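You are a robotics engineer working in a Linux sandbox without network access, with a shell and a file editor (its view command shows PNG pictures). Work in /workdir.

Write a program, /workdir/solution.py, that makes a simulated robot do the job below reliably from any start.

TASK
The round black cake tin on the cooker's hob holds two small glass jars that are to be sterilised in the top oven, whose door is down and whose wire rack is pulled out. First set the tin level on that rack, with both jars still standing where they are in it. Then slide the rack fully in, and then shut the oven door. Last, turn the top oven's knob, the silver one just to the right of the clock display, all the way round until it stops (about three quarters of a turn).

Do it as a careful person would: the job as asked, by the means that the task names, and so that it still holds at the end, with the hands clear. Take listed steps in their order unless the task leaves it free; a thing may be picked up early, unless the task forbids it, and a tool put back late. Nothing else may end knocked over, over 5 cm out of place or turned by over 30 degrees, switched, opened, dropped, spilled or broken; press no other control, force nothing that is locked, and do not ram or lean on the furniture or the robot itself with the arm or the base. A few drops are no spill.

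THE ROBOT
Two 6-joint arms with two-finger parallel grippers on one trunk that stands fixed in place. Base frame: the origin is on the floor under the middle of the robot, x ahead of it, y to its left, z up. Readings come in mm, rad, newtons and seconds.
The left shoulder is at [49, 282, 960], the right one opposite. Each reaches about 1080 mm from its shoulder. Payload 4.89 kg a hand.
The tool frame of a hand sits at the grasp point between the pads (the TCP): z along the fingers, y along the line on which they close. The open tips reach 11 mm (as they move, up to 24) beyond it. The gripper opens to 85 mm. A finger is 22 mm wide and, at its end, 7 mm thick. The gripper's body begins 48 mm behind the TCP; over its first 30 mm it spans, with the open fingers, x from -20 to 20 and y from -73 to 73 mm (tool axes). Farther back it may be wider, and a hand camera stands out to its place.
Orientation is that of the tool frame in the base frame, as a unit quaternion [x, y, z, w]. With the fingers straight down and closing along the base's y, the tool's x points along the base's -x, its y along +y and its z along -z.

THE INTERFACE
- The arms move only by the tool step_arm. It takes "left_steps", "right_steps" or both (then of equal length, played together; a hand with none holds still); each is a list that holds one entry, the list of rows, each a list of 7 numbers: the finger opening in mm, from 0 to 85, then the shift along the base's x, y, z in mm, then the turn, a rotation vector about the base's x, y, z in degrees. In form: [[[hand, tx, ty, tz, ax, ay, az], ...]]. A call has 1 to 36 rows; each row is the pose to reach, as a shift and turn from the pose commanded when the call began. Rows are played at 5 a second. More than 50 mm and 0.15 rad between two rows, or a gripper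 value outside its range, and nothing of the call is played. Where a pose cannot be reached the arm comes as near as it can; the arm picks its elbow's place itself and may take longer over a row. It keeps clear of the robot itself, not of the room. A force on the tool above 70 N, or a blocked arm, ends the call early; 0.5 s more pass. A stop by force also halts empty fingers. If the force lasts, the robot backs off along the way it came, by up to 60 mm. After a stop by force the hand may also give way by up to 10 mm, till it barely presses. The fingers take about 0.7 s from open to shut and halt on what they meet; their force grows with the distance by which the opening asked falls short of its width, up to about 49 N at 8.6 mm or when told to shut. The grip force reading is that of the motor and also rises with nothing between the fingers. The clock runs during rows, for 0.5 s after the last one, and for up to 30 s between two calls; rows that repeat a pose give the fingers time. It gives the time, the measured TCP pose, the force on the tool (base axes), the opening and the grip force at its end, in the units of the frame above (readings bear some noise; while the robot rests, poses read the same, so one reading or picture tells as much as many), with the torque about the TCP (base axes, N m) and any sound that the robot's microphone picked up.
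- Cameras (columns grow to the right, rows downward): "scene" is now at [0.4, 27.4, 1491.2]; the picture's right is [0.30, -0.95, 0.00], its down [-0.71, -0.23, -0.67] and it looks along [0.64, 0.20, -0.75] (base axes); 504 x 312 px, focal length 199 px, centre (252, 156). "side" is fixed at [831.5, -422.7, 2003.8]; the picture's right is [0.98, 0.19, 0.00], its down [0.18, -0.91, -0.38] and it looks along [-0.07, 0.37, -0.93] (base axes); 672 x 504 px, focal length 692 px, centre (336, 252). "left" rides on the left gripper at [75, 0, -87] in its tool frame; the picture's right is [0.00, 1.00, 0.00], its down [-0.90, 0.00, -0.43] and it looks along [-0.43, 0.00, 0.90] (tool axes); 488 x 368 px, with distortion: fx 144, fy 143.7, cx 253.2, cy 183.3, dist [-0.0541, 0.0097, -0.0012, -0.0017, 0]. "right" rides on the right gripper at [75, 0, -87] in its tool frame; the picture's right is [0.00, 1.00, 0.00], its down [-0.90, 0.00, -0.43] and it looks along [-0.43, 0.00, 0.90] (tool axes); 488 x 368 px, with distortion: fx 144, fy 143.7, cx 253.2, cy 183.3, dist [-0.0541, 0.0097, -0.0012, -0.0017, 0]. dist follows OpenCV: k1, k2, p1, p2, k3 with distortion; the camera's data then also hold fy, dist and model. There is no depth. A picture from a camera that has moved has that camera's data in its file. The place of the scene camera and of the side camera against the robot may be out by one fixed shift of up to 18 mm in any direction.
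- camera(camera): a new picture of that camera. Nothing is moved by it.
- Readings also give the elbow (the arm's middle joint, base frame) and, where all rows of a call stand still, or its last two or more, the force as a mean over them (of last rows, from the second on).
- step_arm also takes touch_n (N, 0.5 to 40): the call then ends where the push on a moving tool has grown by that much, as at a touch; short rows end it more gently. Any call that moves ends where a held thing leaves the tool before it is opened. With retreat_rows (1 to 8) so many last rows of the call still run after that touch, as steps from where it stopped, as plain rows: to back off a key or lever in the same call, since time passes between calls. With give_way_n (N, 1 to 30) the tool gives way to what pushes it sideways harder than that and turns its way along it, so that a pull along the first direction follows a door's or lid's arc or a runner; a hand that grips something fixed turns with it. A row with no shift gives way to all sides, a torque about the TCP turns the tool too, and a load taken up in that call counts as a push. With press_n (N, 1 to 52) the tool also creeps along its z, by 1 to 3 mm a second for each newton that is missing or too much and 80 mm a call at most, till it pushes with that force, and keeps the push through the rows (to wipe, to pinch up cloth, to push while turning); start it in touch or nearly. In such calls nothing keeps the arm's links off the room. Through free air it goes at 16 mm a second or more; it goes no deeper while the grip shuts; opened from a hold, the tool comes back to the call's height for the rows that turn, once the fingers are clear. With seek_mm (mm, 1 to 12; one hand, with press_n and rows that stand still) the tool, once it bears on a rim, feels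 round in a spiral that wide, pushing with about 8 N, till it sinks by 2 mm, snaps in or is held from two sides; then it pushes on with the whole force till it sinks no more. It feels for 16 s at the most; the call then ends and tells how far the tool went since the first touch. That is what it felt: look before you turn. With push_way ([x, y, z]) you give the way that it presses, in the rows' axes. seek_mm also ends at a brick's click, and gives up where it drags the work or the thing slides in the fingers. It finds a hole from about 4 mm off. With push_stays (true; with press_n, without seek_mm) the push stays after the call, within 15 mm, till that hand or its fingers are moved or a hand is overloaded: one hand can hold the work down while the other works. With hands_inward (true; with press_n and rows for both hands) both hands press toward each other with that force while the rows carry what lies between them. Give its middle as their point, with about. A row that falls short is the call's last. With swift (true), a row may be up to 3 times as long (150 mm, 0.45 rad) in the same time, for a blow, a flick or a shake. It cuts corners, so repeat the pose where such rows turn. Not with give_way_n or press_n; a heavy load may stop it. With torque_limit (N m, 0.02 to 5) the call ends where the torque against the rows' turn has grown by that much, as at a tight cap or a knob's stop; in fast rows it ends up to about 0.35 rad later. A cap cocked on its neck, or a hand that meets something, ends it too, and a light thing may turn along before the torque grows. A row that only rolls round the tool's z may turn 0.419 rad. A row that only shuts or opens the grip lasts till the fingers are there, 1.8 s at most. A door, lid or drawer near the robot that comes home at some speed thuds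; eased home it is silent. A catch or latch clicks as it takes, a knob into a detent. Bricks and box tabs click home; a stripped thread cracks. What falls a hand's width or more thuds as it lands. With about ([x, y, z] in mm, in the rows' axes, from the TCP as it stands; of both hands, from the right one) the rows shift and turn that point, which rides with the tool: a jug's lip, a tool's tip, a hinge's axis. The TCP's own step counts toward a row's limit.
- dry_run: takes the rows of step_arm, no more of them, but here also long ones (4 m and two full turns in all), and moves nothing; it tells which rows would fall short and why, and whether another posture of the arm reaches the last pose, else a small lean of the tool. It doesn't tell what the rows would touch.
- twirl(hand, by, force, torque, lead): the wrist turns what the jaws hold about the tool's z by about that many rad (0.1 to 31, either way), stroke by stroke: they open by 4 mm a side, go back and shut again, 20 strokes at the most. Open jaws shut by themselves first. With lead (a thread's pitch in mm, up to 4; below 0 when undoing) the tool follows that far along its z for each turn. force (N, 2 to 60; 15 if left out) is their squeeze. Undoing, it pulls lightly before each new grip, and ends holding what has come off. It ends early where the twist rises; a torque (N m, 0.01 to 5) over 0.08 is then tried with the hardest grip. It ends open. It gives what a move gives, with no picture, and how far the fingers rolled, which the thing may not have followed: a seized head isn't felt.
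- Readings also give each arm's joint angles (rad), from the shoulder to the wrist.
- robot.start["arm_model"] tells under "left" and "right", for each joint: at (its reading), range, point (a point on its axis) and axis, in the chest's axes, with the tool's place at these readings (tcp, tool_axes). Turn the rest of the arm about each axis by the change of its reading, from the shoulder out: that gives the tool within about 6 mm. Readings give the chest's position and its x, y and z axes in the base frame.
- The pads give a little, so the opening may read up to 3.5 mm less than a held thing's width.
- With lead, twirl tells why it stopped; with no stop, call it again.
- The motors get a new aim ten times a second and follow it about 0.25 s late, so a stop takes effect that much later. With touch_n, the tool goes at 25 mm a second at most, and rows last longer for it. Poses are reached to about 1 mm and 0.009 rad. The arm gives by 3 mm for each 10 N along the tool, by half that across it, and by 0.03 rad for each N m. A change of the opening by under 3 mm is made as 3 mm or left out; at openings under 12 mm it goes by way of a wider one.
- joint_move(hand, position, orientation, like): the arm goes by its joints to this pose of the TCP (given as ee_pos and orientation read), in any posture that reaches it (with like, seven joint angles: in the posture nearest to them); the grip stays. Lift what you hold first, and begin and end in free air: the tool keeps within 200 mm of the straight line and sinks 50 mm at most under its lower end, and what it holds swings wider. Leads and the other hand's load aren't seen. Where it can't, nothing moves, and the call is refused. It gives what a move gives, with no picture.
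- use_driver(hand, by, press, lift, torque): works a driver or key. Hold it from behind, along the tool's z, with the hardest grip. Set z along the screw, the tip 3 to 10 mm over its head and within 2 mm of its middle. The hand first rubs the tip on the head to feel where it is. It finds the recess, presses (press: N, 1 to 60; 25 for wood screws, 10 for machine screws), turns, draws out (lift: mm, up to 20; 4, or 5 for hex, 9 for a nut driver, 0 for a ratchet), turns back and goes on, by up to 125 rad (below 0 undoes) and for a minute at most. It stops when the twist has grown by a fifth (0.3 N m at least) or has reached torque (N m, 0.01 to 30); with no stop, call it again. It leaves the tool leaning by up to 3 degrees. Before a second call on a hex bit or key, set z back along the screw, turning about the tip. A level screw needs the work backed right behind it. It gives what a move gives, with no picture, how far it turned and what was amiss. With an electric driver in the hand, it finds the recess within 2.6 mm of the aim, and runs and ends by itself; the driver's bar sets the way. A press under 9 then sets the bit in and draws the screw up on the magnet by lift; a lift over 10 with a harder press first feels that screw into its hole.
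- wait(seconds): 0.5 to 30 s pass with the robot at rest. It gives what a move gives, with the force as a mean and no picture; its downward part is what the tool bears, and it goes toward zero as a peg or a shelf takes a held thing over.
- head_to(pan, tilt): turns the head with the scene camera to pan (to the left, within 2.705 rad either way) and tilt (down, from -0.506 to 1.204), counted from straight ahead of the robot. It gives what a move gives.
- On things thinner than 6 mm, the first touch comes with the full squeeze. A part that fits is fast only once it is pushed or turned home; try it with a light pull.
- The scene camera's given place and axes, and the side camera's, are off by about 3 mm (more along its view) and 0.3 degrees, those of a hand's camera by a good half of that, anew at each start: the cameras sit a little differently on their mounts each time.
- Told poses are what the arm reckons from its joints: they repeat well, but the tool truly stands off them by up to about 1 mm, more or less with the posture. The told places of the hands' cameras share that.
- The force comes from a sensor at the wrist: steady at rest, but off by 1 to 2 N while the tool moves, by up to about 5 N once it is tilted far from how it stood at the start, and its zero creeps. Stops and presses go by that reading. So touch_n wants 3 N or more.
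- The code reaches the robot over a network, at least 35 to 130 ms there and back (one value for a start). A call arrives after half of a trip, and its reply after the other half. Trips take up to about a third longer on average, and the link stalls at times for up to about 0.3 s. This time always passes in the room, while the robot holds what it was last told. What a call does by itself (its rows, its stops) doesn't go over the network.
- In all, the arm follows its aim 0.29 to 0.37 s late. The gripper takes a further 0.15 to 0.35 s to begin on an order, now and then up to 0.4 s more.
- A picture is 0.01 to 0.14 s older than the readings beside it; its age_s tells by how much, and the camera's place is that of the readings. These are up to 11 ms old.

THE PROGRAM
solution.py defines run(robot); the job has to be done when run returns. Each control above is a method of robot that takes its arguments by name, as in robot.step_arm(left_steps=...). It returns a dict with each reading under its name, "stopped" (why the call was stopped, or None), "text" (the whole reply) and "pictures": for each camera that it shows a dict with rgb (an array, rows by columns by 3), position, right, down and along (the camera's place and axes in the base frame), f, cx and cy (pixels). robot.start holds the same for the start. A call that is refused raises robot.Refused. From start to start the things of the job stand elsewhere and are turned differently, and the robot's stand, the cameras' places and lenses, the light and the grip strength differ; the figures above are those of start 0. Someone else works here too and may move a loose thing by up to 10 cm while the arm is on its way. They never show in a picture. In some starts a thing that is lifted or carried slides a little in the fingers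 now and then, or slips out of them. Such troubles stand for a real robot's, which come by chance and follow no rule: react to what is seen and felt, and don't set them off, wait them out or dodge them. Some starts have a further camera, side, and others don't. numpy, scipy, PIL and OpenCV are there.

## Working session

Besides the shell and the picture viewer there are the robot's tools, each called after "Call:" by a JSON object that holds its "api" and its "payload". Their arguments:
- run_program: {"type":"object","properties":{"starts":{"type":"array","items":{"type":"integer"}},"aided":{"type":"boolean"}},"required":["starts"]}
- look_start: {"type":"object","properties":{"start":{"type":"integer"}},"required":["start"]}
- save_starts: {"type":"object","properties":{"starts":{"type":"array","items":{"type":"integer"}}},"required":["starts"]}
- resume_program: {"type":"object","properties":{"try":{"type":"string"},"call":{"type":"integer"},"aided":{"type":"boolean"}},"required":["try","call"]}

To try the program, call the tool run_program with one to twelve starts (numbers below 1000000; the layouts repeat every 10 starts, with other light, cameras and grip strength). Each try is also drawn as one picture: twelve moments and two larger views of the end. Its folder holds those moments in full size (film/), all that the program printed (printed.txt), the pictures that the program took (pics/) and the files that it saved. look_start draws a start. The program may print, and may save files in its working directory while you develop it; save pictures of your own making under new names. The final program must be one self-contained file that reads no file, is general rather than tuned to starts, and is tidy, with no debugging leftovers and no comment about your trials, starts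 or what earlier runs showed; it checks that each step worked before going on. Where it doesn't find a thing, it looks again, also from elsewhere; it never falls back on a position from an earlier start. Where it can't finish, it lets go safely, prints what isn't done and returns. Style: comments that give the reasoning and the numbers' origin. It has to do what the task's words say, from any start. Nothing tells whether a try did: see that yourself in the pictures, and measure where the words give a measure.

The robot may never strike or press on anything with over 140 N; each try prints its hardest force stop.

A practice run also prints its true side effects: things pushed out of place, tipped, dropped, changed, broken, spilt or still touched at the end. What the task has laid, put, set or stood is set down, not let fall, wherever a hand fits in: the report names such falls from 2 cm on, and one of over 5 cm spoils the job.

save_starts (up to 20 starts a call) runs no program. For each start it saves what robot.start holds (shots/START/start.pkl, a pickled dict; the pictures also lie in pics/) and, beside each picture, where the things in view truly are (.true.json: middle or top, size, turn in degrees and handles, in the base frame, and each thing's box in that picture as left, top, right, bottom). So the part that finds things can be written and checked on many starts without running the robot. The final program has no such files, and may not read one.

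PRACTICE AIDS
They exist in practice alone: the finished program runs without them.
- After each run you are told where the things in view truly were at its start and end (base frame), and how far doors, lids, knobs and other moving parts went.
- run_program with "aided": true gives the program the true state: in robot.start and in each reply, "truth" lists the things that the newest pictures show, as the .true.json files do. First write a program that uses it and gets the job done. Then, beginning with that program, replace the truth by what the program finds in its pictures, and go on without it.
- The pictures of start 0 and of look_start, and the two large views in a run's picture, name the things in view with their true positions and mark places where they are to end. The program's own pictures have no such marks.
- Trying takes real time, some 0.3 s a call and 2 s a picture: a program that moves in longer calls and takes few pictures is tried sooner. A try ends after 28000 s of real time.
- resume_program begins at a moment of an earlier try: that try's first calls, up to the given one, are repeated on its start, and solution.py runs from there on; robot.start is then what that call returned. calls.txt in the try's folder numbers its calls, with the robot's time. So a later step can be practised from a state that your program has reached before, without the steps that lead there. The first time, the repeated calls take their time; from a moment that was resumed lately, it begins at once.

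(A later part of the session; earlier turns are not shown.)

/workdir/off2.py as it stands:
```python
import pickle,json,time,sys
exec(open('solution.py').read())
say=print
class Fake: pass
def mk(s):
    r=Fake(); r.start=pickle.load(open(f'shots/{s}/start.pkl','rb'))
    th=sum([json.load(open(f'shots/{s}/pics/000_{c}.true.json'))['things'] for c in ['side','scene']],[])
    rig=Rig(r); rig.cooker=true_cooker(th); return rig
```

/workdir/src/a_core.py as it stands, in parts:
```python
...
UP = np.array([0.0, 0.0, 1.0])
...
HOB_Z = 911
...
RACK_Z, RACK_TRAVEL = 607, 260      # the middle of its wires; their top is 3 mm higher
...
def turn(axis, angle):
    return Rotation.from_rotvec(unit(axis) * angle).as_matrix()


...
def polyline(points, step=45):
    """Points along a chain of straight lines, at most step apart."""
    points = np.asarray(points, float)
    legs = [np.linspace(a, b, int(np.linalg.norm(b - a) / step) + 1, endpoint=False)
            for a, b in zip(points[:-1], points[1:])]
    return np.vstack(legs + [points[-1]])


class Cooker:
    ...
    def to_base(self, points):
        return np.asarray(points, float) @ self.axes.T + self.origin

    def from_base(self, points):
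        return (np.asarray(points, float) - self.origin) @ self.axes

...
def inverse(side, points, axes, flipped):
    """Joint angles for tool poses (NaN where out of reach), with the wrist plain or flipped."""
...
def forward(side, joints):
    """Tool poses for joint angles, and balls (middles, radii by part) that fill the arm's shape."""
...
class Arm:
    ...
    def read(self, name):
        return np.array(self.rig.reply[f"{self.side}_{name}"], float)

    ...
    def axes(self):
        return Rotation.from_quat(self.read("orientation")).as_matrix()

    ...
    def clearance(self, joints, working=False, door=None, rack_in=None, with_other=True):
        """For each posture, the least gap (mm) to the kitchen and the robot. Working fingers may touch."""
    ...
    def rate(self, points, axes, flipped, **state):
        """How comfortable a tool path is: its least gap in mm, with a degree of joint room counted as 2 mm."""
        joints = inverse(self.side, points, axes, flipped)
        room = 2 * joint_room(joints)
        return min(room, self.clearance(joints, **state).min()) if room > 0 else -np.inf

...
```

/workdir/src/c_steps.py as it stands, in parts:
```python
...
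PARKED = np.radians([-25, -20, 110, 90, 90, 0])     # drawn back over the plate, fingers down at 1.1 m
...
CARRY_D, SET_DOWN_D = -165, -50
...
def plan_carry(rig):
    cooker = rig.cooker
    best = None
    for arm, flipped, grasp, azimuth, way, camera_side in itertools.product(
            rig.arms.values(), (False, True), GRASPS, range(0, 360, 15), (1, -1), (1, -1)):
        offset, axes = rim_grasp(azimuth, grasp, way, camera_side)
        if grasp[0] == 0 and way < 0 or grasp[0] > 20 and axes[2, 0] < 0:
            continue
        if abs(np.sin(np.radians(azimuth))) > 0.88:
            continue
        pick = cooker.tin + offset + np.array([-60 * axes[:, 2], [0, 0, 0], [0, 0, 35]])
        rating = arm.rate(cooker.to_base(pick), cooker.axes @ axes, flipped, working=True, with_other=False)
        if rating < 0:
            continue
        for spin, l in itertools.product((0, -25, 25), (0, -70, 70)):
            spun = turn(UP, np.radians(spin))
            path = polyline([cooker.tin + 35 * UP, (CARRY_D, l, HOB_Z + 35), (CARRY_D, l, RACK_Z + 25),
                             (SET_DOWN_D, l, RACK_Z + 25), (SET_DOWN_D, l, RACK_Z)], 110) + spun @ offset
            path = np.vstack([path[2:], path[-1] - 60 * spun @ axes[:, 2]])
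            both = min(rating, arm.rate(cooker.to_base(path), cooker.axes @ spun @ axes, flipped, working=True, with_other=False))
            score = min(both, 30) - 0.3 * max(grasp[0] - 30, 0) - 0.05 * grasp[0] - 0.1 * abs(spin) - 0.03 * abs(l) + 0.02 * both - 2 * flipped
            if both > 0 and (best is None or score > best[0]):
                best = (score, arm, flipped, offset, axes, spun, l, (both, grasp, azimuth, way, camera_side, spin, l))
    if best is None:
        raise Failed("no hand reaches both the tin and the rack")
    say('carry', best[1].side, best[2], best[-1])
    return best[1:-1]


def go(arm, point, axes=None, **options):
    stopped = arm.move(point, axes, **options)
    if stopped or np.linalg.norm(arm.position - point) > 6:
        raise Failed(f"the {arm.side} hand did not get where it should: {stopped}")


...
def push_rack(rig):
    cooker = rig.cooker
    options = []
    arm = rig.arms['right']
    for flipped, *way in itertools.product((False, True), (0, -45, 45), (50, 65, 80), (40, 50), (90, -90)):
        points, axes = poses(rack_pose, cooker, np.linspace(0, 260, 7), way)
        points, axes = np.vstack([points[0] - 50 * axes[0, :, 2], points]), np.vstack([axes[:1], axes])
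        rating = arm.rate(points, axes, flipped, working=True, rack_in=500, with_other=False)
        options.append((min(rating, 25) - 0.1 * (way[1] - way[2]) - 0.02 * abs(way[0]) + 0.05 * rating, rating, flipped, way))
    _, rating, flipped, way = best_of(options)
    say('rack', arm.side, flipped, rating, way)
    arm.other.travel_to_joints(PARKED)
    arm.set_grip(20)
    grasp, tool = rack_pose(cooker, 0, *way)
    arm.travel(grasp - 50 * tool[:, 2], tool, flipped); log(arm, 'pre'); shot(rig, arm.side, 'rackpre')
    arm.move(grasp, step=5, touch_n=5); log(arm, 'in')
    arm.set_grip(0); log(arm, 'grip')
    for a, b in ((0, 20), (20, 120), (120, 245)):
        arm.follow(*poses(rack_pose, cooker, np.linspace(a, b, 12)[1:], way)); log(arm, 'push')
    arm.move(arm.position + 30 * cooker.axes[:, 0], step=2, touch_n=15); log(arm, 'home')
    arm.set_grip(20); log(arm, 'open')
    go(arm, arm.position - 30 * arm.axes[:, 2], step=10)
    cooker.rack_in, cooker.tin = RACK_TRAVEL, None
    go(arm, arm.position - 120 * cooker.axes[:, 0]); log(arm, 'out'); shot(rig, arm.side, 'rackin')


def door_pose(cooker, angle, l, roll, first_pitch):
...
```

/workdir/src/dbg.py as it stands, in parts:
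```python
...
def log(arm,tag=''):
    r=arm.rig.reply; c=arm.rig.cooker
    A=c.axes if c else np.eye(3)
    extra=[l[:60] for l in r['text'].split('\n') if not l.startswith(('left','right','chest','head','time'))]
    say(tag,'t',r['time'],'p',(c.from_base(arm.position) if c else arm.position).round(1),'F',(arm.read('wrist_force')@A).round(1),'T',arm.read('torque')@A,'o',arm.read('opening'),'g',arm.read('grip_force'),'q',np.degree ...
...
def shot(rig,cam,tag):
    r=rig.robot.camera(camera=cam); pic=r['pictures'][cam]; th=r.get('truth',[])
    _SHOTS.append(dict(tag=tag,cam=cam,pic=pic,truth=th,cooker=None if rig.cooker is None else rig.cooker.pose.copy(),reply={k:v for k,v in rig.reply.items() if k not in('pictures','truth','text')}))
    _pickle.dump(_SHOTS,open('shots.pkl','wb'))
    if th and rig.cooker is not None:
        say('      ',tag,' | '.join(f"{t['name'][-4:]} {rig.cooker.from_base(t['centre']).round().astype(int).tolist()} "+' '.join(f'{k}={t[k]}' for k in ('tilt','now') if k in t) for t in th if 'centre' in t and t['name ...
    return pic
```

```bash
cd /workdir; cat $(find runs/011_start0 -name log.txt) | cut -c1-160
```

```text
start t 24.9 p [ 93.6   0.4 959.6] F [-0.1 -0.4  0.5] T [-0.03  0.03  0.02] o 26.5 g 0.0 q [16, 55, 40, 97, 120, -89] 
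        tin [143, -86, 948] tilt=0 |  jar [143, -54, 949] tilt=0 |  jar [144, -118, 949] tilt=0
grip t 26.8 p [ 93.8   0.1 959.7] F [0.4 0.6 2. ] T [-0.34  0.08  0.12] o 8.0 g 48.4 q [16, 55, 41, 98, 120, -89] 
        tin [141, -85, 949] tilt=0 |  jar [141, -52, 949] tilt=0 |  jar [141, -117, 949] tilt=0
up3 t 28.2 p [ 93.9   0.  961.6] F [ 1.1 -1.3 -0.9] T [-0.21  0.01  0.08] o 8.0 g 49.0 q [16, 55, 40, 97, 120, -89] 
        tin [141, -86, 949] tilt=1 |  jar [141, -53, 950] tilt=1 |  jar [140, -117, 950] tilt=1
up6 t 29.8 p [ 94.1   0.6 965.3] F [ 0.1  0.1 -1.6] T [-0.03  0.16  0.02] o 7.6 g 48.8 q [16, 55, 39, 96, 120, -89] 
        tin [140, -85, 951] tilt=2 |  jar [141, -52, 953] tilt=2 |  jar [139, -117, 951] tilt=2
up9 t 31.2 p [ 93.2   0.7 967.9] F [ 0.6 -0.4 -4.6] T [0.37 0.34 0.04] o 7.6 g 49.0 q [16, 56, 38, 94, 120, -89] 
        tin [139, -84, 953] tilt=2 |  jar [140, -52, 954] tilt=2 |  jar [139, -116, 952] tilt=2
up12 t 32.7 p [ 94.    0.1 971.9] F [ 0.5 -0.1 -5. ] T [0.42 0.4  0.02] o 7.6 g 48.8 q [16, 56, 37, 93, 120, -89] 
        tin [140, -85, 956] tilt=3 |  jar [141, -53, 958] tilt=3 |  jar [139, -117, 955] tilt=3
up16 t 35.0 p [ 93.3  -0.6 977. ] F [-0.1 -0.1 -4.8] T [0.43 0.3  0.  ] o 7.6 g 48.5 q [16, 55, 38, 95, 120, -89] 
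        tin [139, -86, 963] tilt=2 |  jar [140, -54, 965] tilt=2 |  jar [139, -117, 963] tilt=2
up20 t 36.4 p [ 93.6  -1.  982.3] F [0.  0.4 0.3] T [-0.37 -0.13 -0.04] o 8.4 g 48.7 q [16, 54, 40, 97, 120, -89] 
        tin [140, -86, 954] tilt=3 |  jar [144, -55, 956] tilt=3 |  jar [152, -124, 952] tilt=3
up25 t 37.8 p [ 94.1   0.1 983.6] F [ 0.3 -1.3 -1.5] T [-0.21  0.   -0.1 ] o 8.4 g 48.8 q [16, 54, 39, 96, 120, -89] 
        tin [139, -86, 955] tilt=4 |  jar [144, -54, 957] tilt=4 |  jar [152, -122, 953] tilt=4
up30 t 39.6 p [ 93.4   1.2 988.2] F [-0.1 -0.2 -5.5] T [0.45 0.28 0.  ] o 8.4 g 48.9 q [16, 55, 37, 93, 120, -89] 
        tin [139, -83, 957] tilt=5 |  jar [143, -52, 960] tilt=5 |  jar [151, -121, 954] tilt=5
up35 t 41.5 p [ 94.3   0.1 994.3] F [-0.1 -0.1 -5.3] T [ 0.44  0.3  -0.02] o 8.4 g 48.7 q [16, 55, 36, 92, 120, -89] 
        tin [139, -84, 963] tilt=5 |  jar [144, -53, 965] tilt=5 |  jar [151, -122, 960] tilt=5
up45 t 43.7 p [  93.8   -0.4 1006.6] F [ 0.4 -0.3 -1.6] T [-0.18  0.16  0.01] o 8.4 g 48.1 q [16, 55, 34, 90, 120, -89] 
        tin [151, -78, 957] tilt=5 |  jar [165, -64, 958] tilt=5 |  jar [190, -136, 951] tilt=5
up55 t 46.6 p [  93.8    0.5 1013.8] F [ 0.4 -0.5 -1.3] T [-0.18  0.06 -0.02] o 8.0 g 49.2 q [16, 55, 33, 90, 120, -89] 
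        tin [150, -76, 960] tilt=8 |  jar [163, -63, 962] tilt=8 |  jar [189, -134, 952] tilt=8
```

```bash
cd /workdir; cat src/a_core.py src/dbg.py src/c_steps.py > solution.py; cat > t1.py <<'EOF'
exec(open('off2.py').read())
rig=mk(0); c=rig.cooker; c.tin=None; c.rack_in=260
arm=rig.arms['right']
rig.reply=dict(rig.reply)
rig.reply['right_joint angles']=np.insert(np.radians([20,67,89,193,74,70]),2,0)
rig.reply['left_joint angles']=np.insert(PARKED,2,0)
p,t=door_pose(c,-2,0,0,25)
g=inverse('right',p-60*t[:,2],t,False)[0]
print(np.degrees(g), c.from_base(p-60*t[:,2]))
print(arm.clearance(np.array([arm.joints,g])))
path=np.linspace(arm.joints,g,20)
print(arm.clearance(path).round())
print(c.from_base(forward('right',path)[0]).round())
EOF
python t1.py; tail -12 runs/010_start8/printed.txt; tail -5 runs/010_start8/calls.txt
```

```text
[  4.51  91.5  101.44 251.71  53.87 -19.67] [-299.02   -0.    550.99]
[27.47 44.8 ]
[ 27.  18.   9.   1.  -7. -14. -20. -26. -31. -29. -25. -22. -25. -21. -17.  -6.   7.  19.  32.  45.]
[[-118.    7.  642.]
 [-125.    3.  634.]
 [-132.   -1.  626.]
 [-139.   -5.  618.]
 [-147.   -8.  610.]
 [-155.  -10.  603.]
 [-164.  -13.  597.]
 [-173.  -14.  591.]
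 [-182.  -16.  585.]
 [-192.  -17.  580.]
 [-202.  -17.  575.]
 [-212.  -17.  571.]
 [-222.  -17.  567.]
 [-233.  -16.  563.]
 [-243.  -14.  560.]
 [-254.  -12.  558.]
 [-265.  -10.  555.]
 [-276.   -7.  553.]
 [-288.   -4.  552.]
 [-299.    0.  551.]]
  File "<frozen runpy>", line 88, in _run_code
  File "solution.py", line 564, in run
    move_tin(rig)
    ~~~~~~~~^^^^^
  File "solution.py", line 438, in move_tin
    go(arm, cooker.to_base(foot + offset), tool, step=25, ease=True); log(arm, 'carry'); shot(rig, arm.side, 'carry')
    ~~^^^^^^^^^^^^^^^^^^^^^^^^^^^^^^^^^^^^^^^^^^^^^^^^^^^^^^^^^^^^^^
  File "solution.py", line 422, in go
    raise Failed(f"the {arm.side} hand did not get where it should: {stopped}")
<run_path>.Failed: the left hand did not get where it should: None
21 28.7 s step_arm
22 30.5 s step_arm
23 33.4 s step_arm
24 33.5 s camera
25 36.0 s step_arm
```

```bash
cd /workdir; python - <<'EOF'
import re
s=open('src/c_steps.py').read()
old=s[s.index('        for spin, l in itertools.product((0, -25, 25), (0, -70, 70)):'):s.index('            score = min(both, 30)')]
new='''        for spin, l in itertools.product((0, -25, 25), (0, -70, 70)):
            spun = turn(UP, np.radians(spin))
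            shares = np.linspace(0, 1, 5)
            spins = Rotation.from_rotvec(np.outer(shares, UP) * np.radians(spin)).as_matrix()
            across = np.linspace(cooker.tin + 35 * UP + offset, (CARRY_D, l, HOB_Z + 35) + spun @ offset, 5)
            down = polyline([(CARRY_D, l, HOB_Z + 35), (CARRY_D, l, RACK_Z + 25),
                             (SET_DOWN_D, l, RACK_Z + 25), (SET_DOWN_D, l, RACK_Z)], 110) + spun @ offset
            path = np.vstack([across, down[1:], down[-1] - 60 * spun @ axes[:, 2]])
            tools = cooker.axes @ np.vstack([spins, [spun] * len(down)]) @ axes
            both = min(rating, arm.rate(cooker.to_base(path), tools, flipped, working=True, with_other=False))
'''
s=s.replace(old,new)
s=s.replace('''    go(arm, arm.position - 120 * cooker.axes[:, 0]); log(arm, 'out'); shot(rig, arm.side, 'rackin')''','''    go(arm, arm.position - 120 * cooker.axes[:, 0]); log(arm, 'out'); shot(rig, arm.side, 'rackin')
    go(arm, arm.position - 190 * cooker.axes[:, 0] + 20 * UP); log(arm, 'out2')''')
open('src/c_steps.py','w').write(s)
EOF
cat src/a_core.py src/dbg.py src/c_steps.py > solution.py; cat > t1.py <<'EOF'
exec(open('off2.py').read())
for s in range(10):
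    rig=mk(s); c=rig.cooker
    t=time.time(); plan_carry(rig); print(s, round(time.time()-t,1))
EOF
python t1.py
```

```text
carry left False (np.float64(29.803609604963953), (30, 27, 2), 120, -1, -1, 0, 70)
0 1.2
carry right False (np.float64(35.715075564204454), (0, 30, 2), 135, 1, 1, 0, 0)
1 2.7
carry left False (np.float64(27.184302159825293), (55, 12, 9), 120, -1, -1, -25, 0)
2 0.7
carry right False (np.float64(39.87819649846493), (0, 30, 2), 225, 1, -1, 0, 0)
3 2.8
carry right False (np.float64(55.29253425926914), (30, 27, 2), 210, 1, 1, 0, 0)
4 1.8
carry right False (np.float64(35.429096111782066), (48, 17, 6), 120, -1, -1, 0, 0)
5 1.0
carry left False (np.float64(29.803609604963953), (30, 27, 2), 120, -1, -1, 0, 70)
6 1.3
carry left False (np.float64(30.2317597156418), (30, 27, 2), 120, -1, -1, 0, 0)
7 1.3
carry left False (np.float64(13.53376119294736), (55, 12, 9), 60, -1, -1, 25, 0)
8 0.5
carry left False (np.float64(30.23175971564182), (30, 27, 2), 120, -1, -1, 0, 0)
9 1.2
```

Call:
{"api": "run_program", "payload": {"starts": [10,20,11,12,13,4,5,7,8,9], "aided": true}}

```text
start 10: the program ran to its end; ended at 140 s after 75 calls; force stops 0; side effects: none; picture: runs/012_start10/film.png
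truly, at the start (base frame, mm): cake tin middle [966.0, 152.0, 948.0], turned -135.0 degrees; top oven rack top [806.0, 113.0, 610.0], turned -45.0 degrees; top oven rack middle [805.0, 113.0, 606.0], slid to 260.0 (shut 0.0, open 260.0); top oven door middle [720.0, 28.0, 553.0], turned to 88.0 degrees (shut 0.0, open 88.0); top oven knob middle [911.0, -30.0, 842.0], turned to -0.0 degrees (shut 0.0, open 280.0); front left ring knob middle [614.0, 267.0, 842.0], turned to 0.0 degrees (shut 0.0, open 200.0); front right ring knob middle [663.0, 218.0, 842.0], turned to 0.0 degrees (shut 0.0, open 200.0); rear left ring knob middle [713.0, 168.0, 842.0], turned to -0.0 degrees (shut 0.0, open 200.0); rear right ring knob middle [762.0, 119.0, 842.0], turned to -0.0 degrees (shut 0.0, open 200.0); yoghurt jar middle [943.0, 174.0, 949.0], turned -135.0 degrees
truly, at the end (base frame, mm): cake tin middle [901.0, 306.0, 647.0], turned -136.0 degrees; top oven rack top [990.0, 297.0, 610.0], turned -45.0 degrees; top oven rack middle [989.0, 297.0, 606.0], slid to 0.0 (shut 0.0, open 260.0); top oven door middle [802.0, 109.0, 670.0], turned to 0.0 degrees (shut 0.0, open 88.0); top oven knob middle [911.0, -30.0, 842.0], turned to 278.6 degrees (shut 0.0, open 280.0); main oven knob middle [960.0, -79.0, 842.0], turned to 0.0 degrees (shut 0.0, open 280.0); rear right ring knob middle [762.0, 119.0, 842.0], turned to -0.0 degrees (shut 0.0, open 200.0); rear left ring knob middle [713.0, 168.0, 842.0], turned to -0.0 degrees (shut 0.0, open 200.0); front right ring knob middle [663.0, 218.0, 842.0], turned to 0.0 degrees (shut 0.0, open 200.0); front left ring knob middle [614.0, 267.0, 842.0], turned to 0.0 degrees (shut 0.0, open 200.0); yoghurt jar middle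 [923.0, 283.0, 648.0], turned -136.0 degrees; end unit drawer middle [581.0, 637.0, 772.0], slid to 0.0 (shut 0.0, open 450.0); telephone box middle [721.0, 764.0, 1052.0], turned -115.0 degrees
truly, parts that move: top oven rack slides from 0 (shut) to 260 (open) mm: 260 at the start, -0 to 260 on the way, 0 at the end; top oven door turns from 0 (shut) to 88 (open) degrees: 88 at the start, 0 to 88 on the way, 0 at the end; top oven knob turns from 0 (shut) to 280 (open) degrees: -0 at the start, -0 to 278.9 on the way, 278.6 at the end; front left ring knob turns from 0 (shut) to 200 (open) degrees: 0 at the start, 0 to 0 on the way, 0 at the end; front right ring knob turns from 0 (shut) to 200 (open) degrees: 0 at the start, 0 to 0 on the way, 0 at the end; rear left ring knob turns from 0 (shut) to 200 (open) degrees: -0 at the start, -0 to -0 on the way, -0 at the end; rear right ring knob turns from 0 (shut) to 200 (open) degrees: -0 at the start, -0 to -0 on the way, -0 at the end; end unit drawer slides from 0 (shut) to 450 (open) mm: 0 at the start, 0 to 0 on the way, 0 at the end

start 20: the program ran to its end; ended at 139 s after 75 calls; force stops 0; side effects: none; picture: runs/012_start20/film.png
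truly, at the start (base frame, mm): cake tin middle [966.0, 151.0, 948.0], turned -135.0 degrees; top oven rack top [806.0, 113.0, 610.0], turned -45.0 degrees; top oven rack middle [805.0, 112.0, 606.0], slid to 260.0 (shut 0.0, open 260.0); top oven door middle [720.0, 27.0, 553.0], turned to 88.0 degrees (shut 0.0, open 88.0); top oven knob middle [911.0, -30.0, 842.0], turned to -0.0 degrees (shut 0.0, open 280.0); front left ring knob middle [614.0, 267.0, 842.0], turned to 0.0 degrees (shut 0.0, open 200.0); front right ring knob middle [663.0, 218.0, 842.0], turned to -0.0 degrees (shut 0.0, open 200.0); rear left ring knob middle [713.0, 168.0, 842.0], turned to -0.0 degrees (shut 0.0, open 200.0); rear right ring knob middle [762.0, 119.0, 842.0], turned to -0.0 degrees (shut 0.0, open 200.0)
truly, at the end (base frame, mm): cake tin middle [900.0, 306.0, 647.0], turned -136.0 degrees; top oven rack top [990.0, 297.0, 610.0], turned -45.0 degrees; top oven rack middle [989.0, 296.0, 606.0], slid to 0.0 (shut 0.0, open 260.0); top oven door middle [802.0, 109.0, 670.0], turned to 0.0 degrees (shut 0.0, open 88.0); top oven knob middle [911.0, -30.0, 842.0], turned to 278.6 degrees (shut 0.0, open 280.0); main oven knob middle [960.0, -79.0, 842.0], turned to -0.0 degrees (shut 0.0, open 280.0); rear right ring knob middle [762.0, 119.0, 842.0], turned to -0.0 degrees (shut 0.0, open 200.0); rear left ring knob middle [713.0, 168.0, 842.0], turned to -0.0 degrees (shut 0.0, open 200.0); front right ring knob middle [663.0, 218.0, 842.0], turned to -0.0 degrees (shut 0.0, open 200.0); front left ring knob middle [614.0, 267.0, 842.0], turned to 0.0 degrees (shut 0.0, open 200.0); yoghurt jar middle [922.0, 283.0, 648.0], turned -136.0 degrees; end unit drawer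 middle [581.0, 637.0, 772.0], slid to 0.0 (shut 0.0, open 450.0); telephone box middle [721.0, 764.0, 1052.0], turned -115.0 degrees
truly, parts that move: top oven rack slides from 0 (shut) to 260 (open) mm: 260 at the start, -0 to 260 on the way, 0 at the end; top oven door turns from 0 (shut) to 88 (open) degrees: 88 at the start, 0 to 88 on the way, 0 at the end; top oven knob turns from 0 (shut) to 280 (open) degrees: -0 at the start, -0 to 278.8 on the way, 278.6 at the end; front left ring knob turns from 0 (shut) to 200 (open) degrees: 0 at the start, 0 to 0 on the way, 0 at the end; front right ring knob turns from 0 (shut) to 200 (open) degrees: -0 at the start, -0 to -0 on the way, -0 at the end; rear left ring knob turns from 0 (shut) to 200 (open) degrees: -0 at the start, -0 to -0 on the way, -0 at the end; rear right ring knob turns from 0 (shut) to 200 (open) degrees: -0 at the start, -0 to -0 on the way, -0 at the end; end unit drawer slides from 0 (shut) to 450 (open) mm: 0 at the start, 0 to 0 on the way, 0 at the end

start 11: the program crashed; ended at 92 s after 54 calls; force stops 0; side effects: none; picture: runs/012_start11/film.png
truly, at the start (base frame, mm): cake tin middle [790.0, -483.0, 948.0], turned 180.0 degrees; top oven rack top [650.0, -390.0, 610.0], turned -90.0 degrees; top oven rack middle [649.0, -390.0, 606.0], slid to 260.0 (shut 0.0, open 260.0); top oven door middle [529.0, -390.0, 553.0], turned to 88.0 degrees (shut 0.0, open 88.0); top oven knob middle [623.0, -565.0, 842.0], turned to -0.0 degrees (shut 0.0, open 280.0); main oven knob middle [622.0, -635.0, 842.0], turned to -0.0 degrees (shut 0.0, open 280.0); front left ring knob middle [623.0, -145.0, 842.0], turned to -0.0 degrees (shut 0.0, open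 200.0); front right ring knob middle [623.0, -215.0, 842.0], turned to -0.0 degrees (shut 0.0, open 200.0); rear right ring knob middle [623.0, -355.0, 842.0], turned to -0.0 degrees (shut 0.0, open 200.0); yoghurt jar middle [790.0, -515.0, 949.0], turned 180.0 degrees; yoghurt jar middle [790.0, -451.0, 949.0], turned 180.0 degrees; rear left ring knob middle [623.0, -285.0, 842.0], turned to 0.0 degrees (shut 0.0, open 200.0)
truly, at the end (base frame, mm): cake tin middle [859.0, -386.0, 647.0], turned -176.0 degrees; top oven rack middle [909.0, -390.0, 606.0], slid to 0.0 (shut 0.0, open 260.0); top oven door middle [529.0, -390.0, 553.0], turned to 88.0 degrees (shut 0.0, open 88.0); top oven knob middle [623.0, -565.0, 842.0], turned to -0.0 degrees (shut 0.0, open 280.0); rear right ring knob middle [623.0, -355.0, 842.0], turned to -0.0 degrees (shut 0.0, open 200.0); rear left ring knob middle [623.0, -285.0, 842.0], turned to 0.0 degrees (shut 0.0, open 200.0); main oven knob middle [622.0, -635.0, 842.0], turned to -0.0 degrees (shut 0.0, open 280.0); front right ring knob middle [623.0, -215.0, 842.0], turned to -0.0 degrees (shut 0.0, open 200.0); main oven door middle [645.0, -390.0, 325.0], turned to 0.0 degrees (shut 0.0, open 88.0); front left ring knob middle [623.0, -145.0, 842.0], turned to -0.0 degrees (shut 0.0, open 200.0); yoghurt jar middle [862.0, -418.0, 648.0], turned -176.0 degrees; yoghurt jar middle [858.0, -354.0, 648.0], turned -176.0 degrees
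truly, parts that move: top oven rack slides from 0 (shut) to 260 (open) mm: 260 at the start, -0 to 260 on the way, 0 at the end; top oven door turns from 0 (shut) to 88 (open) degrees: 88 at the start, 88 to 88 on the way, 88 at the end; top oven knob turns from 0 (shut) to 280 (open) degrees: -0 at the start, -0 to -0 on the way, -0 at the end; main oven knob turns from 0 (shut) to 280 (open) degrees: -0 at the start, -0 to -0 on the way, -0 at the end; front left ring knob turns from 0 (shut) to 200 (open) degrees: -0 at the start, -0 to -0 on the way, -0 at the end; front right ring knob turns from 0 (shut) to 200 (open) degrees: -0 at the start, -0 to -0 on the way, -0 at the end; rear right ring knob turns from 0 (shut) to 200 (open) degrees: -0 at the start, -0 to -0 on the way, -0 at the end; rear left ring knob turns from 0 (shut) to 200 (open) degrees: 0 at the start, 0 to 0 on the way, 0 at the end
Traceback (most recent call last):
  File "solution.py", line 570, in run
    push_rack(rig)
    ~~~~~~~~~^^^^^
  File "solution.py", line 490, in push_rack
    go(arm, arm.position - 190 * cooker.axes[:, 0] + 20 * UP); log(arm, 'out2')
    ~~^^^^^^^^^^^^^^^^^^^^^^^^^^^^^^^^^^^^^^^^^^^^^^^^^^^^^^^
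  File "solution.py", line 426, in go
    raise Failed(f"the {arm.side} hand did not get where it should: {stopped}")
<run_path>.Failed: the right hand did not get where it should: None

start 12: the program crashed; ended at 34 s after 25 calls; force stops 0; side effects: none; picture: runs/012_start12/film.png
truly, at the start (base frame, mm): cake tin middle [1025.0, 205.0, 948.0], turned -135.0 degrees; top oven rack top [771.0, 148.0, 610.0], turned -45.0 degrees; top oven rack middle [770.0, 148.0, 606.0], slid to 260.0 (shut 0.0, open 260.0); top oven door middle [685.0, 63.0, 553.0], turned to 88.0 degrees (shut 0.0, open 88.0); top oven knob middle [875.0, 5.0, 842.0], turned to -0.0 degrees (shut 0.0, open 280.0); front left ring knob middle [578.0, 302.0, 842.0], turned to -0.0 degrees (shut 0.0, open 200.0); front right ring knob middle [628.0, 253.0, 842.0], turned to -0.0 degrees (shut 0.0, open 200.0); rear left ring knob middle [677.0, 203.0, 842.0], turned to 0.0 degrees (shut 0.0, open 200.0); rear right ring knob middle [727.0, 154.0, 842.0], turned to -0.0 degrees (shut 0.0, open 200.0)
truly, at the end (base frame, mm): cake tin middle [984.0, 187.0, 948.0], turned -133.0 degrees; top oven rack top [771.0, 148.0, 610.0], turned -45.0 degrees; top oven rack middle [770.0, 148.0, 606.0], slid to 260.0 (shut 0.0, open 260.0); top oven door middle [685.0, 63.0, 553.0], turned to 88.0 degrees (shut 0.0, open 88.0); top oven knob middle [875.0, 5.0, 842.0], turned to -0.0 degrees (shut 0.0, open 280.0); yoghurt jar middle [965.0, 203.0, 949.0], turned -131.0 degrees; yoghurt jar middle [1013.0, 158.0, 949.0], turned -131.0 degrees; rear right ring knob middle [727.0, 154.0, 842.0], turned to -0.0 degrees (shut 0.0, open 200.0); rear left ring knob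 middle [677.0, 203.0, 842.0], turned to 0.0 degrees (shut 0.0, open 200.0); front right ring knob middle [628.0, 253.0, 842.0], turned to -0.0 degrees (shut 0.0, open 200.0); main oven knob middle [925.0, -44.0, 842.0], turned to 0.0 degrees (shut 0.0, open 280.0); front left ring knob middle [578.0, 302.0, 842.0], turned to -0.0 degrees (shut 0.0, open 200.0)
truly, parts that move: top oven rack slides from 0 (shut) to 260 (open) mm: 260 at the start, 260 to 260 on the way, 260 at the end; top oven door turns from 0 (shut) to 88 (open) degrees: 88 at the start, 88 to 88 on the way, 88 at the end; top oven knob turns from 0 (shut) to 280 (open) degrees: -0 at the start, -0 to -0 on the way, -0 at the end; front left ring knob turns from 0 (shut) to 200 (open) degrees: -0 at the start, -0 to -0 on the way, -0 at the end; front right ring knob turns from 0 (shut) to 200 (open) degrees: -0 at the start, -0 to -0 on the way, -0 at the end; rear left ring knob turns from 0 (shut) to 200 (open) degrees: 0 at the start, 0 to 0 on the way, 0 at the end; rear right ring knob turns from 0 (shut) to 200 (open) degrees: -0 at the start, -0 to -0 on the way, -0 at the end; end unit drawer slides from 0 (shut) to 450 (open) mm: 0 at the start, 0 to 0 on the way, 0 at the end
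Traceback (most recent call last):
  File "solution.py", line 569, in run
    move_tin(rig)
    ~~~~~~~~^^^^^
  File "solution.py", line 442, in move_tin
    go(arm, cooker.to_base(foot + offset), tool, step=25, ease=True); log(arm, 'carry'); shot(rig, arm.side, 'carry')
    ~~^^^^^^^^^^^^^^^^^^^^^^^^^^^^^^^^^^^^^^^^^^^^^^^^^^^^^^^^^^^^^^
  File "solution.py", line 426, in go
    raise Failed(f"the {arm.side} hand did not get where it should: {stopped}")
<run_path>.Failed: the left hand did not get where it should: stopped in row 9 (left hand): the held thing left the tool; the commanded pose is now the measured one

start 13: the program crashed; ended at 91 s after 54 calls; force stops 0; side effects: none; picture: runs/012_start13/film.png
truly, at the start (base frame, mm): cake tin middle [790.0, -580.0, 948.0], turned -180.0 degrees; top oven rack top [650.0, -490.0, 610.0], turned -90.0 degrees; top oven rack middle [649.0, -490.0, 606.0], slid to 260.0 (shut 0.0, open 260.0); top oven door middle [529.0, -490.0, 553.0], turned to 88.0 degrees (shut 0.0, open 88.0); top oven knob middle [623.0, -665.0, 842.0], turned to -0.0 degrees (shut 0.0, open 280.0); rear right ring knob middle [623.0, -455.0, 842.0], turned to -0.0 degrees (shut 0.0, open 200.0); rear left ring knob middle [623.0, -385.0, 842.0], turned to -0.0 degrees (shut 0.0, open 200.0); front left ring knob middle [623.0, -245.0, 842.0], turned to -0.0 degrees (shut 0.0, open 200.0); front right ring knob middle [623.0, -315.0, 842.0], turned to -0.0 degrees (shut 0.0, open 200.0); yoghurt jar middle [790.0, -548.0, 949.0], turned -180.0 degrees; yoghurt jar middle [790.0, -612.0, 949.0], turned 180.0 degrees; main oven knob middle [623.0, -735.0, 842.0], turned to -0.0 degrees (shut 0.0, open 280.0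)
truly, at the end (base frame, mm): cake tin middle [858.0, -493.0, 647.0], turned 176.0 degrees; top oven rack middle [909.0, -490.0, 606.0], slid to -0.0 (shut 0.0, open 260.0); top oven door middle [529.0, -490.0, 553.0], turned to 88.0 degrees (shut 0.0, open 88.0); top oven knob middle [623.0, -665.0, 842.0], turned to -0.0 degrees (shut 0.0, open 280.0); rear right ring knob middle [623.0, -455.0, 842.0], turned to -0.0 degrees (shut 0.0, open 200.0); rear left ring knob middle [623.0, -385.0, 842.0], turned to -0.0 degrees (shut 0.0, open 200.0); front right ring knob middle [623.0, -315.0, 842.0], turned to -0.0 degrees (shut 0.0, open 200.0); main oven knob middle [623.0, -735.0, 842.0], turned to -0.0 degrees (shut 0.0, open 280.0); front left ring knob middle [623.0, -245.0, 842.0], turned to -0.0 degrees (shut 0.0, open 200.0); main oven door middle [645.0, -490.0, 325.0], turned to 0.0 degrees (shut 0.0, open 88.0)
truly, parts that move: top oven rack slides from 0 (shut) to 260 (open) mm: 260 at the start, 0 to 260 on the way, -0 at the end; top oven door turns from 0 (shut) to 88 (open) degrees: 88 at the start, 88 to 88 on the way, 88 at the end; top oven knob turns from 0 (shut) to 280 (open) degrees: -0 at the start, -0 to -0 on the way, -0 at the end; rear right ring knob turns from 0 (shut) to 200 (open) degrees: -0 at the start, -0 to -0 on the way, -0 at the end; rear left ring knob turns from 0 (shut) to 200 (open) degrees: -0 at the start, -0 to -0 on the way, -0 at the end; front left ring knob turns from 0 (shut) to 200 (open) degrees: -0 at the start, -0 to -0 on the way, -0 at the end; front right ring knob turns from 0 (shut) to 200 (open) degrees: -0 at the start, -0 to -0 on the way, -0 at the end; main oven knob turns from 0 (shut) to 280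 (open) degrees: -0 at the start, -0 to -0 on the way, -0 at the end
Traceback (most recent call last):
  File "solution.py", line 570, in run
    push_rack(rig)
    ~~~~~~~~~^^^^^
  File "solution.py", line 490, in push_rack
    go(arm, arm.position - 190 * cooker.axes[:, 0] + 20 * UP); log(arm, 'out2')
    ~~^^^^^^^^^^^^^^^^^^^^^^^^^^^^^^^^^^^^^^^^^^^^^^^^^^^^^^^
  File "solution.py", line 426, in go
    raise Failed(f"the {arm.side} hand did not get where it should: {stopped}")
<run_path>.Failed: the right hand did not get where it should: None

start 4: the program ran to its end; ended at 134 s after 74 calls; force stops 0; side effects: none; picture: runs/012_start4/film.png
truly, at the start (base frame, mm): cake tin middle [925.0, 105.0, 948.0], turned -135.0 degrees; top oven rack top [771.0, 148.0, 610.0], turned -45.0 degrees; top oven rack middle [770.0, 148.0, 606.0], slid to 260.0 (shut 0.0, open 260.0); top oven door middle [685.0, 63.0, 553.0], turned to 88.0 degrees (shut 0.0, open 88.0); top oven knob middle [875.0, 5.0, 842.0], turned to -0.0 degrees (shut 0.0, open 280.0); front left ring knob middle [578.0, 302.0, 842.0], turned to -0.0 degrees (shut 0.0, open 200.0); front right ring knob middle [628.0, 253.0, 842.0], turned to -0.0 degrees (shut 0.0, open 200.0); rear left ring knob middle [677.0, 203.0, 842.0], turned to -0.0 degrees (shut 0.0, open 200.0); rear right ring knob middle [727.0, 154.0, 842.0], turned to -0.0 degrees (shut 0.0, open 200.0)
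truly, at the end (base frame, mm): cake tin middle [912.0, 294.0, 647.0], turned -132.0 degrees; top oven rack middle [954.0, 332.0, 606.0], slid to 0.0 (shut 0.0, open 260.0); top oven door middle [767.0, 144.0, 670.0], turned to 0.0 degrees (shut 0.0, open 88.0); top oven knob middle [875.0, 5.0, 842.0], turned to 277.6 degrees (shut 0.0, open 280.0); main oven knob middle [925.0, -44.0, 842.0], turned to -0.0 degrees (shut 0.0, open 280.0); rear right ring knob middle [727.0, 154.0, 842.0], turned to -0.0 degrees (shut 0.0, open 200.0); rear left ring knob middle [677.0, 203.0, 842.0], turned to -0.0 degrees (shut 0.0, open 200.0); front left ring knob middle [578.0, 302.0, 842.0], turned to -0.0 degrees (shut 0.0, open 200.0); front right ring knob middle [628.0, 253.0, 842.0], turned to -0.0 degrees (shut 0.0, open 200.0); socket tower middle [488.0, 813.0, 1031.0], turned -75.0 degrees; yoghurt jar middle [936.0, 271.0, 648.0], turned -133.0 degrees; yoghurt jar middle [889.0, 315.0, 648.0], turned -133.0 degrees; end unit drawer middle [545.0, 673.0, 772.0], slid to 0.0 (shut 0.0, open 450.0); telephone box middle [686.0, 799.0, 1052.0], turned -115.0 degrees
truly, parts that move: top oven rack slides from 0 (shut) to 260 (open) mm: 260 at the start, 0 to 260 on the way, 0 at the end; top oven door turns from 0 (shut) to 88 (open) degrees: 88 at the start, -0 to 88 on the way, 0 at the end; top oven knob turns from 0 (shut) to 280 (open) degrees: -0 at the start, -0 to 277.8 on the way, 277.6 at the end; front left ring knob turns from 0 (shut) to 200 (open) degrees: -0 at the start, -0 to -0 on the way, -0 at the end; front right ring knob turns from 0 (shut) to 200 (open) degrees: -0 at the start, -0 to -0 on the way, -0 at the end; rear left ring knob turns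 from 0 (shut) to 200 (open) degrees: -0 at the start, -0 to -0 on the way, -0 at the end; rear right ring knob turns from 0 (shut) to 200 (open) degrees: -0 at the start, -0 to -0 on the way, -0 at the end; end unit drawer slides from 0 (shut) to 450 (open) mm: 0 at the start, 0 to 0 on the way, 0 at the end

start 5: the program ran to its end; ended at 137 s after 73 calls; force stops 0; side effects: none; picture: runs/012_start5/film.png
truly, at the start (base frame, mm): cake tin middle [998.0, 120.0, 948.0], turned -135.0 degrees; top oven rack top [771.0, 148.0, 610.0], turned -45.0 degrees; top oven rack middle [770.0, 148.0, 606.0], slid to 260.0 (shut 0.0, open 260.0); top oven door middle [685.0, 63.0, 553.0], turned to 88.0 degrees (shut 0.0, open 88.0); top oven knob middle [875.0, 5.0, 842.0], turned to -0.0 degrees (shut 0.0, open 280.0); front left ring knob middle [578.0, 302.0, 842.0], turned to -0.0 degrees (shut 0.0, open 200.0); front right ring knob middle [628.0, 253.0, 842.0], turned to -0.0 degrees (shut 0.0, open 200.0); rear left ring knob middle [677.0, 203.0, 842.0], turned to -0.0 degrees (shut 0.0, open 200.0); rear right ring knob middle [727.0, 154.0, 842.0], turned to -0.0 degrees (shut 0.0, open 200.0); yoghurt jar middle [975.0, 142.0, 949.0], turned -135.0 degrees
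truly, at the end (base frame, mm): cake tin middle [912.0, 290.0, 647.0], turned -137.0 degrees; top oven rack middle [954.0, 332.0, 606.0], slid to 0.0 (shut 0.0, open 260.0); top oven door middle [767.0, 144.0, 670.0], turned to 0.0 degrees (shut 0.0, open 88.0); top oven knob middle [875.0, 5.0, 842.0], turned to 279.0 degrees (shut 0.0, open 280.0); main oven knob middle [925.0, -44.0, 842.0], turned to -0.0 degrees (shut 0.0, open 280.0); rear right ring knob middle [727.0, 154.0, 842.0], turned to -0.0 degrees (shut 0.0, open 200.0); rear left ring knob middle [677.0, 203.0, 842.0], turned to -0.0 degrees (shut 0.0, open 200.0); front left ring knob middle [578.0, 302.0, 842.0], turned to -0.0 degrees (shut 0.0, open 200.0); front right ring knob middle [628.0, 253.0, 842.0], turned to -0.0 degrees (shut 0.0, open 200.0); yoghurt jar middle [934.0, 267.0, 648.0], turned -137.0 degrees; socket tower middle [488.0, 813.0, 1031.0], turned -75.0 degrees; yoghurt jar middle [891.0, 313.0, 648.0], turned -137.0 degrees; end unit drawer middle [545.0, 673.0, 772.0], slid to 0.0 (shut 0.0, open 450.0); telephone box middle [686.0, 799.0, 1052.0], turned -115.0 degrees
truly, parts that move: top oven rack slides from 0 (shut) to 260 (open) mm: 260 at the start, -0 to 260 on the way, 0 at the end; top oven door turns from 0 (shut) to 88 (open) degrees: 88 at the start, -0 to 88 on the way, 0 at the end; top oven knob turns from 0 (shut) to 280 (open) degrees: -0 at the start, -0 to 279.2 on the way, 279 at the end; front left ring knob turns from 0 (shut) to 200 (open) degrees: -0 at the start, -0 to -0 on the way, -0 at the end; front right ring knob turns from 0 (shut) to 200 (open) degrees: -0 at the start, -0 to -0 on the way, -0 at the end; rear left ring knob turns from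 0 (shut) to 200 (open) degrees: -0 at the start, -0 to -0 on the way, -0 at the end; rear right ring knob turns from 0 (shut) to 200 (open) degrees: -0 at the start, -0 to -0 on the way, -0 at the end; end unit drawer slides from 0 (shut) to 450 (open) mm: 0 at the start, 0 to 0 on the way, 0 at the end

start 7: the program ran to its end; ended at 139 s after 76 calls; force stops 0; side effects: none; picture: runs/012_start7/film.png
truly, at the start (base frame, mm): cake tin middle [961.0, 227.0, 948.0], turned -135.0 degrees; top oven rack top [806.0, 184.0, 610.0], turned -45.0 degrees; top oven rack middle [805.0, 183.0, 606.0], slid to 260.0 (shut 0.0, open 260.0); top oven door middle [720.0, 98.0, 553.0], turned to 88.0 degrees (shut 0.0, open 88.0); top oven knob middle [911.0, 41.0, 842.0], turned to -0.0 degrees (shut 0.0, open 280.0); front left ring knob middle [614.0, 338.0, 842.0], turned to -0.0 degrees (shut 0.0, open 200.0); front right ring knob middle [663.0, 288.0, 842.0], turned to -0.0 degrees (shut 0.0, open 200.0); rear left ring knob middle [713.0, 239.0, 842.0], turned to -0.0 degrees (shut 0.0, open 200.0); rear right ring knob middle [762.0, 189.0, 842.0], turned to -0.0 degrees (shut 0.0, open 200.0); yoghurt jar middle [938.0, 250.0, 949.0], turned -135.0 degrees; yoghurt jar middle [984.0, 205.0, 949.0], turned -135.0 degrees
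truly, at the end (base frame, mm): cake tin middle [950.0, 328.0, 647.0], turned -137.0 degrees; top oven rack top [990.0, 368.0, 610.0], turned -45.0 degrees; top oven rack middle [989.0, 367.0, 606.0], slid to -0.0 (shut 0.0, open 260.0); top oven door middle [802.0, 180.0, 670.0], turned to -0.0 degrees (shut 0.0, open 88.0); top oven knob middle [911.0, 41.0, 842.0], turned to 279.8 degrees (shut 0.0, open 280.0); main oven knob middle [960.0, -8.0, 842.0], turned to 0.0 degrees (shut 0.0, open 280.0); rear right ring knob middle [762.0, 189.0, 842.0], turned to -0.0 degrees (shut 0.0, open 200.0); rear left ring knob middle [713.0, 239.0, 842.0], turned to -0.0 degrees (shut 0.0, open 200.0); front left ring knob middle [614.0, 338.0, 842.0], turned to -0.0 degrees (shut 0.0, open 200.0); front right ring knob middle [663.0, 288.0, 842.0], turned to -0.0 degrees (shut 0.0, open 200.0); yoghurt jar middle [972.0, 304.0, 648.0], turned -137.0 degrees; yoghurt jar middle [928.0, 351.0, 648.0], turned -137.0 degrees; socket tower middle [523.0, 849.0, 1031.0], turned -75.0 degrees
truly, parts that move: top oven rack slides from 0 (shut) to 260 (open) mm: 260 at the start, -0 to 260 on the way, -0 at the end; top oven door turns from 0 (shut) to 88 (open) degrees: 88 at the start, -0 to 88 on the way, -0 at the end; top oven knob turns from 0 (shut) to 280 (open) degrees: -0 at the start, -0 to 279.9 on the way, 279.8 at the end; front left ring knob turns from 0 (shut) to 200 (open) degrees: -0 at the start, -0 to -0 on the way, -0 at the end; front right ring knob turns from 0 (shut) to 200 (open) degrees: -0 at the start, -0 to -0 on the way, -0 at the end; rear left ring knob turns from 0 (shut) to 200 (open) degrees: -0 at the start, -0 to -0 on the way, -0 at the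 end; rear right ring knob turns from 0 (shut) to 200 (open) degrees: -0 at the start, -0 to -0 on the way, -0 at the end; larder lower door turns from 0 (shut) to 100 (open) degrees: 0 at the start, 0 to 0 on the way, 0 at the end

start 8: the program ran to its end; ended at 141 s after 76 calls; force stops 0; side effects: none; picture: runs/012_start8/film.png
truly, at the start (base frame, mm): cake tin middle [1063.0, 101.0, 948.0], turned -135.0 degrees; top oven rack top [841.0, 78.0, 610.0], turned -45.0 degrees; top oven rack middle [841.0, 77.0, 606.0], slid to 260.0 (shut 0.0, open 260.0); top oven door middle [756.0, -8.0, 553.0], turned to 88.0 degrees (shut 0.0, open 88.0); top oven knob middle [946.0, -65.0, 842.0], turned to -0.0 degrees (shut 0.0, open 280.0); front left ring knob middle [649.0, 232.0, 842.0], turned to -0.0 degrees (shut 0.0, open 200.0); front right ring knob middle [698.0, 182.0, 842.0], turned to -0.0 degrees (shut 0.0, open 200.0); rear left ring knob middle [748.0, 133.0, 842.0], turned to -0.0 degrees (shut 0.0, open 200.0); rear right ring knob middle [797.0, 83.0, 842.0], turned to -0.0 degrees (shut 0.0, open 200.0)
truly, at the end (base frame, mm): cake tin middle [985.0, 226.0, 647.0], turned -109.0 degrees; top oven rack top [1025.0, 262.0, 610.0], turned -45.0 degrees; top oven rack middle [1025.0, 261.0, 606.0], slid to 0.0 (shut 0.0, open 260.0); top oven door middle [837.0, 74.0, 670.0], turned to 0.0 degrees (shut 0.0, open 88.0); top oven knob middle [946.0, -65.0, 842.0], turned to 279.0 degrees (shut 0.0, open 280.0); main oven knob middle [995.0, -115.0, 842.0], turned to -0.0 degrees (shut 0.0, open 280.0); rear right ring knob middle [797.0, 83.0, 842.0], turned to -0.0 degrees (shut 0.0, open 200.0); rear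 left ring knob middle [748.0, 133.0, 842.0], turned to -0.0 degrees (shut 0.0, open 200.0); front right ring knob middle [698.0, 182.0, 842.0], turned to -0.0 degrees (shut 0.0, open 200.0); yoghurt jar middle [1016.0, 217.0, 648.0], turned -108.0 degrees; yoghurt jar middle [954.0, 237.0, 648.0], turned -109.0 degrees; front left ring knob middle [649.0, 232.0, 842.0], turned to -0.0 degrees (shut 0.0, open 200.0); end unit drawer middle [616.0, 602.0, 772.0], slid to 0.0 (shut 0.0, open 450.0); telephone box middle [756.0, 728.0, 1052.0], turned -115.0 degrees
truly, parts that move: top oven rack slides from 0 (shut) to 260 (open) mm: 260 at the start, -0 to 260 on the way, 0 at the end; top oven door turns from 0 (shut) to 88 (open) degrees: 88 at the start, -0 to 88 on the way, 0 at the end; top oven knob turns from 0 (shut) to 280 (open) degrees: -0 at the start, -0 to 279.3 on the way, 279 at the end; front left ring knob turns from 0 (shut) to 200 (open) degrees: -0 at the start, -0 to -0 on the way, -0 at the end; front right ring knob turns from 0 (shut) to 200 (open) degrees: -0 at the start, -0 to -0 on the way, -0 at the end; rear left ring knob turns from 0 (shut) to 200 (open) degrees: -0 at the start, -0 to -0 on the way, -0 at the end; rear right ring knob turns from 0 (shut) to 200 (open) degrees: -0 at the start, -0 to -0 on the way, -0 at the end; end unit drawer slides from 0 (shut) to 450 (open) mm: 0 at the start, 0 to 0 on the way, 0 at the end

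start 9: the program ran to its end; ended at 143 s after 76 calls; force stops 0; side effects: none; picture: runs/012_start9/film.png
truly, at the start (base frame, mm): cake tin middle [965.0, 216.0, 948.0], turned -135.0 degrees; top oven rack top [735.0, 184.0, 610.0], turned -45.0 degrees; top oven rack middle [735.0, 183.0, 606.0], slid to 260.0 (shut 0.0, open 260.0); top oven door middle [650.0, 98.0, 553.0], turned to 88.0 degrees (shut 0.0, open 88.0); top oven knob middle [840.0, 41.0, 842.0], turned to -0.0 degrees (shut 0.0, open 280.0); front left ring knob middle [543.0, 338.0, 842.0], turned to -0.0 degrees (shut 0.0, open 200.0); front right ring knob middle [592.0, 288.0, 842.0], turned to -0.0 degrees (shut 0.0, open 200.0); rear left ring knob middle [642.0, 239.0, 842.0], turned to -0.0 degrees (shut 0.0, open 200.0); rear right ring knob middle [691.0, 189.0, 842.0], turned to -0.0 degrees (shut 0.0, open 200.0)
truly, at the end (base frame, mm): cake tin middle [880.0, 327.0, 647.0], turned -136.0 degrees; top oven rack top [919.0, 368.0, 610.0], turned -45.0 degrees; top oven rack middle [919.0, 367.0, 606.0], slid to 0.0 (shut 0.0, open 260.0); top oven door middle [731.0, 180.0, 670.0], turned to 0.0 degrees (shut 0.0, open 88.0); top oven knob middle [840.0, 41.0, 842.0], turned to 278.5 degrees (shut 0.0, open 280.0); main oven knob middle [889.0, -9.0, 842.0], turned to -0.0 degrees (shut 0.0, open 280.0); rear right ring knob middle [691.0, 189.0, 842.0], turned to -0.0 degrees (shut 0.0, open 200.0); rear left ring knob middle [642.0, 239.0, 842.0], turned to -0.0 degrees (shut 0.0, open 200.0); front left ring knob middle [543.0, 338.0, 842.0], turned to -0.0 degrees (shut 0.0, open 200.0); front right ring knob middle [592.0, 288.0,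 842.0], turned to -0.0 degrees (shut 0.0, open 200.0); yoghurt jar middle [902.0, 304.0, 648.0], turned -136.0 degrees; yoghurt jar middle [857.0, 350.0, 648.0], turned -136.0 degrees; end unit drawer middle [510.0, 708.0, 772.0], slid to 0.0 (shut 0.0, open 450.0)
truly, parts that move: top oven rack slides from 0 (shut) to 260 (open) mm: 260 at the start, -0 to 260 on the way, 0 at the end; top oven door turns from 0 (shut) to 88 (open) degrees: 88 at the start, -0 to 88 on the way, 0 at the end; top oven knob turns from 0 (shut) to 280 (open) degrees: -0 at the start, -0 to 278.7 on the way, 278.5 at the end; front left ring knob turns from 0 (shut) to 200 (open) degrees: -0 at the start, -0 to -0 on the way, -0 at the end; front right ring knob turns from 0 (shut) to 200 (open) degrees: -0 at the start, -0 to -0 on the way, -0 at the end; rear left ring knob turns from 0 (shut) to 200 (open) degrees: -0 at the start, -0 to -0 on the way, -0 at the end; rear right ring knob turns from 0 (shut) to 200 (open) degrees: -0 at the start, -0 to -0 on the way, -0 at the end; end unit drawer slides from 0 (shut) to 450 (open) mm: 0 at the start, 0 to 0 on the way, 0 at the end
```

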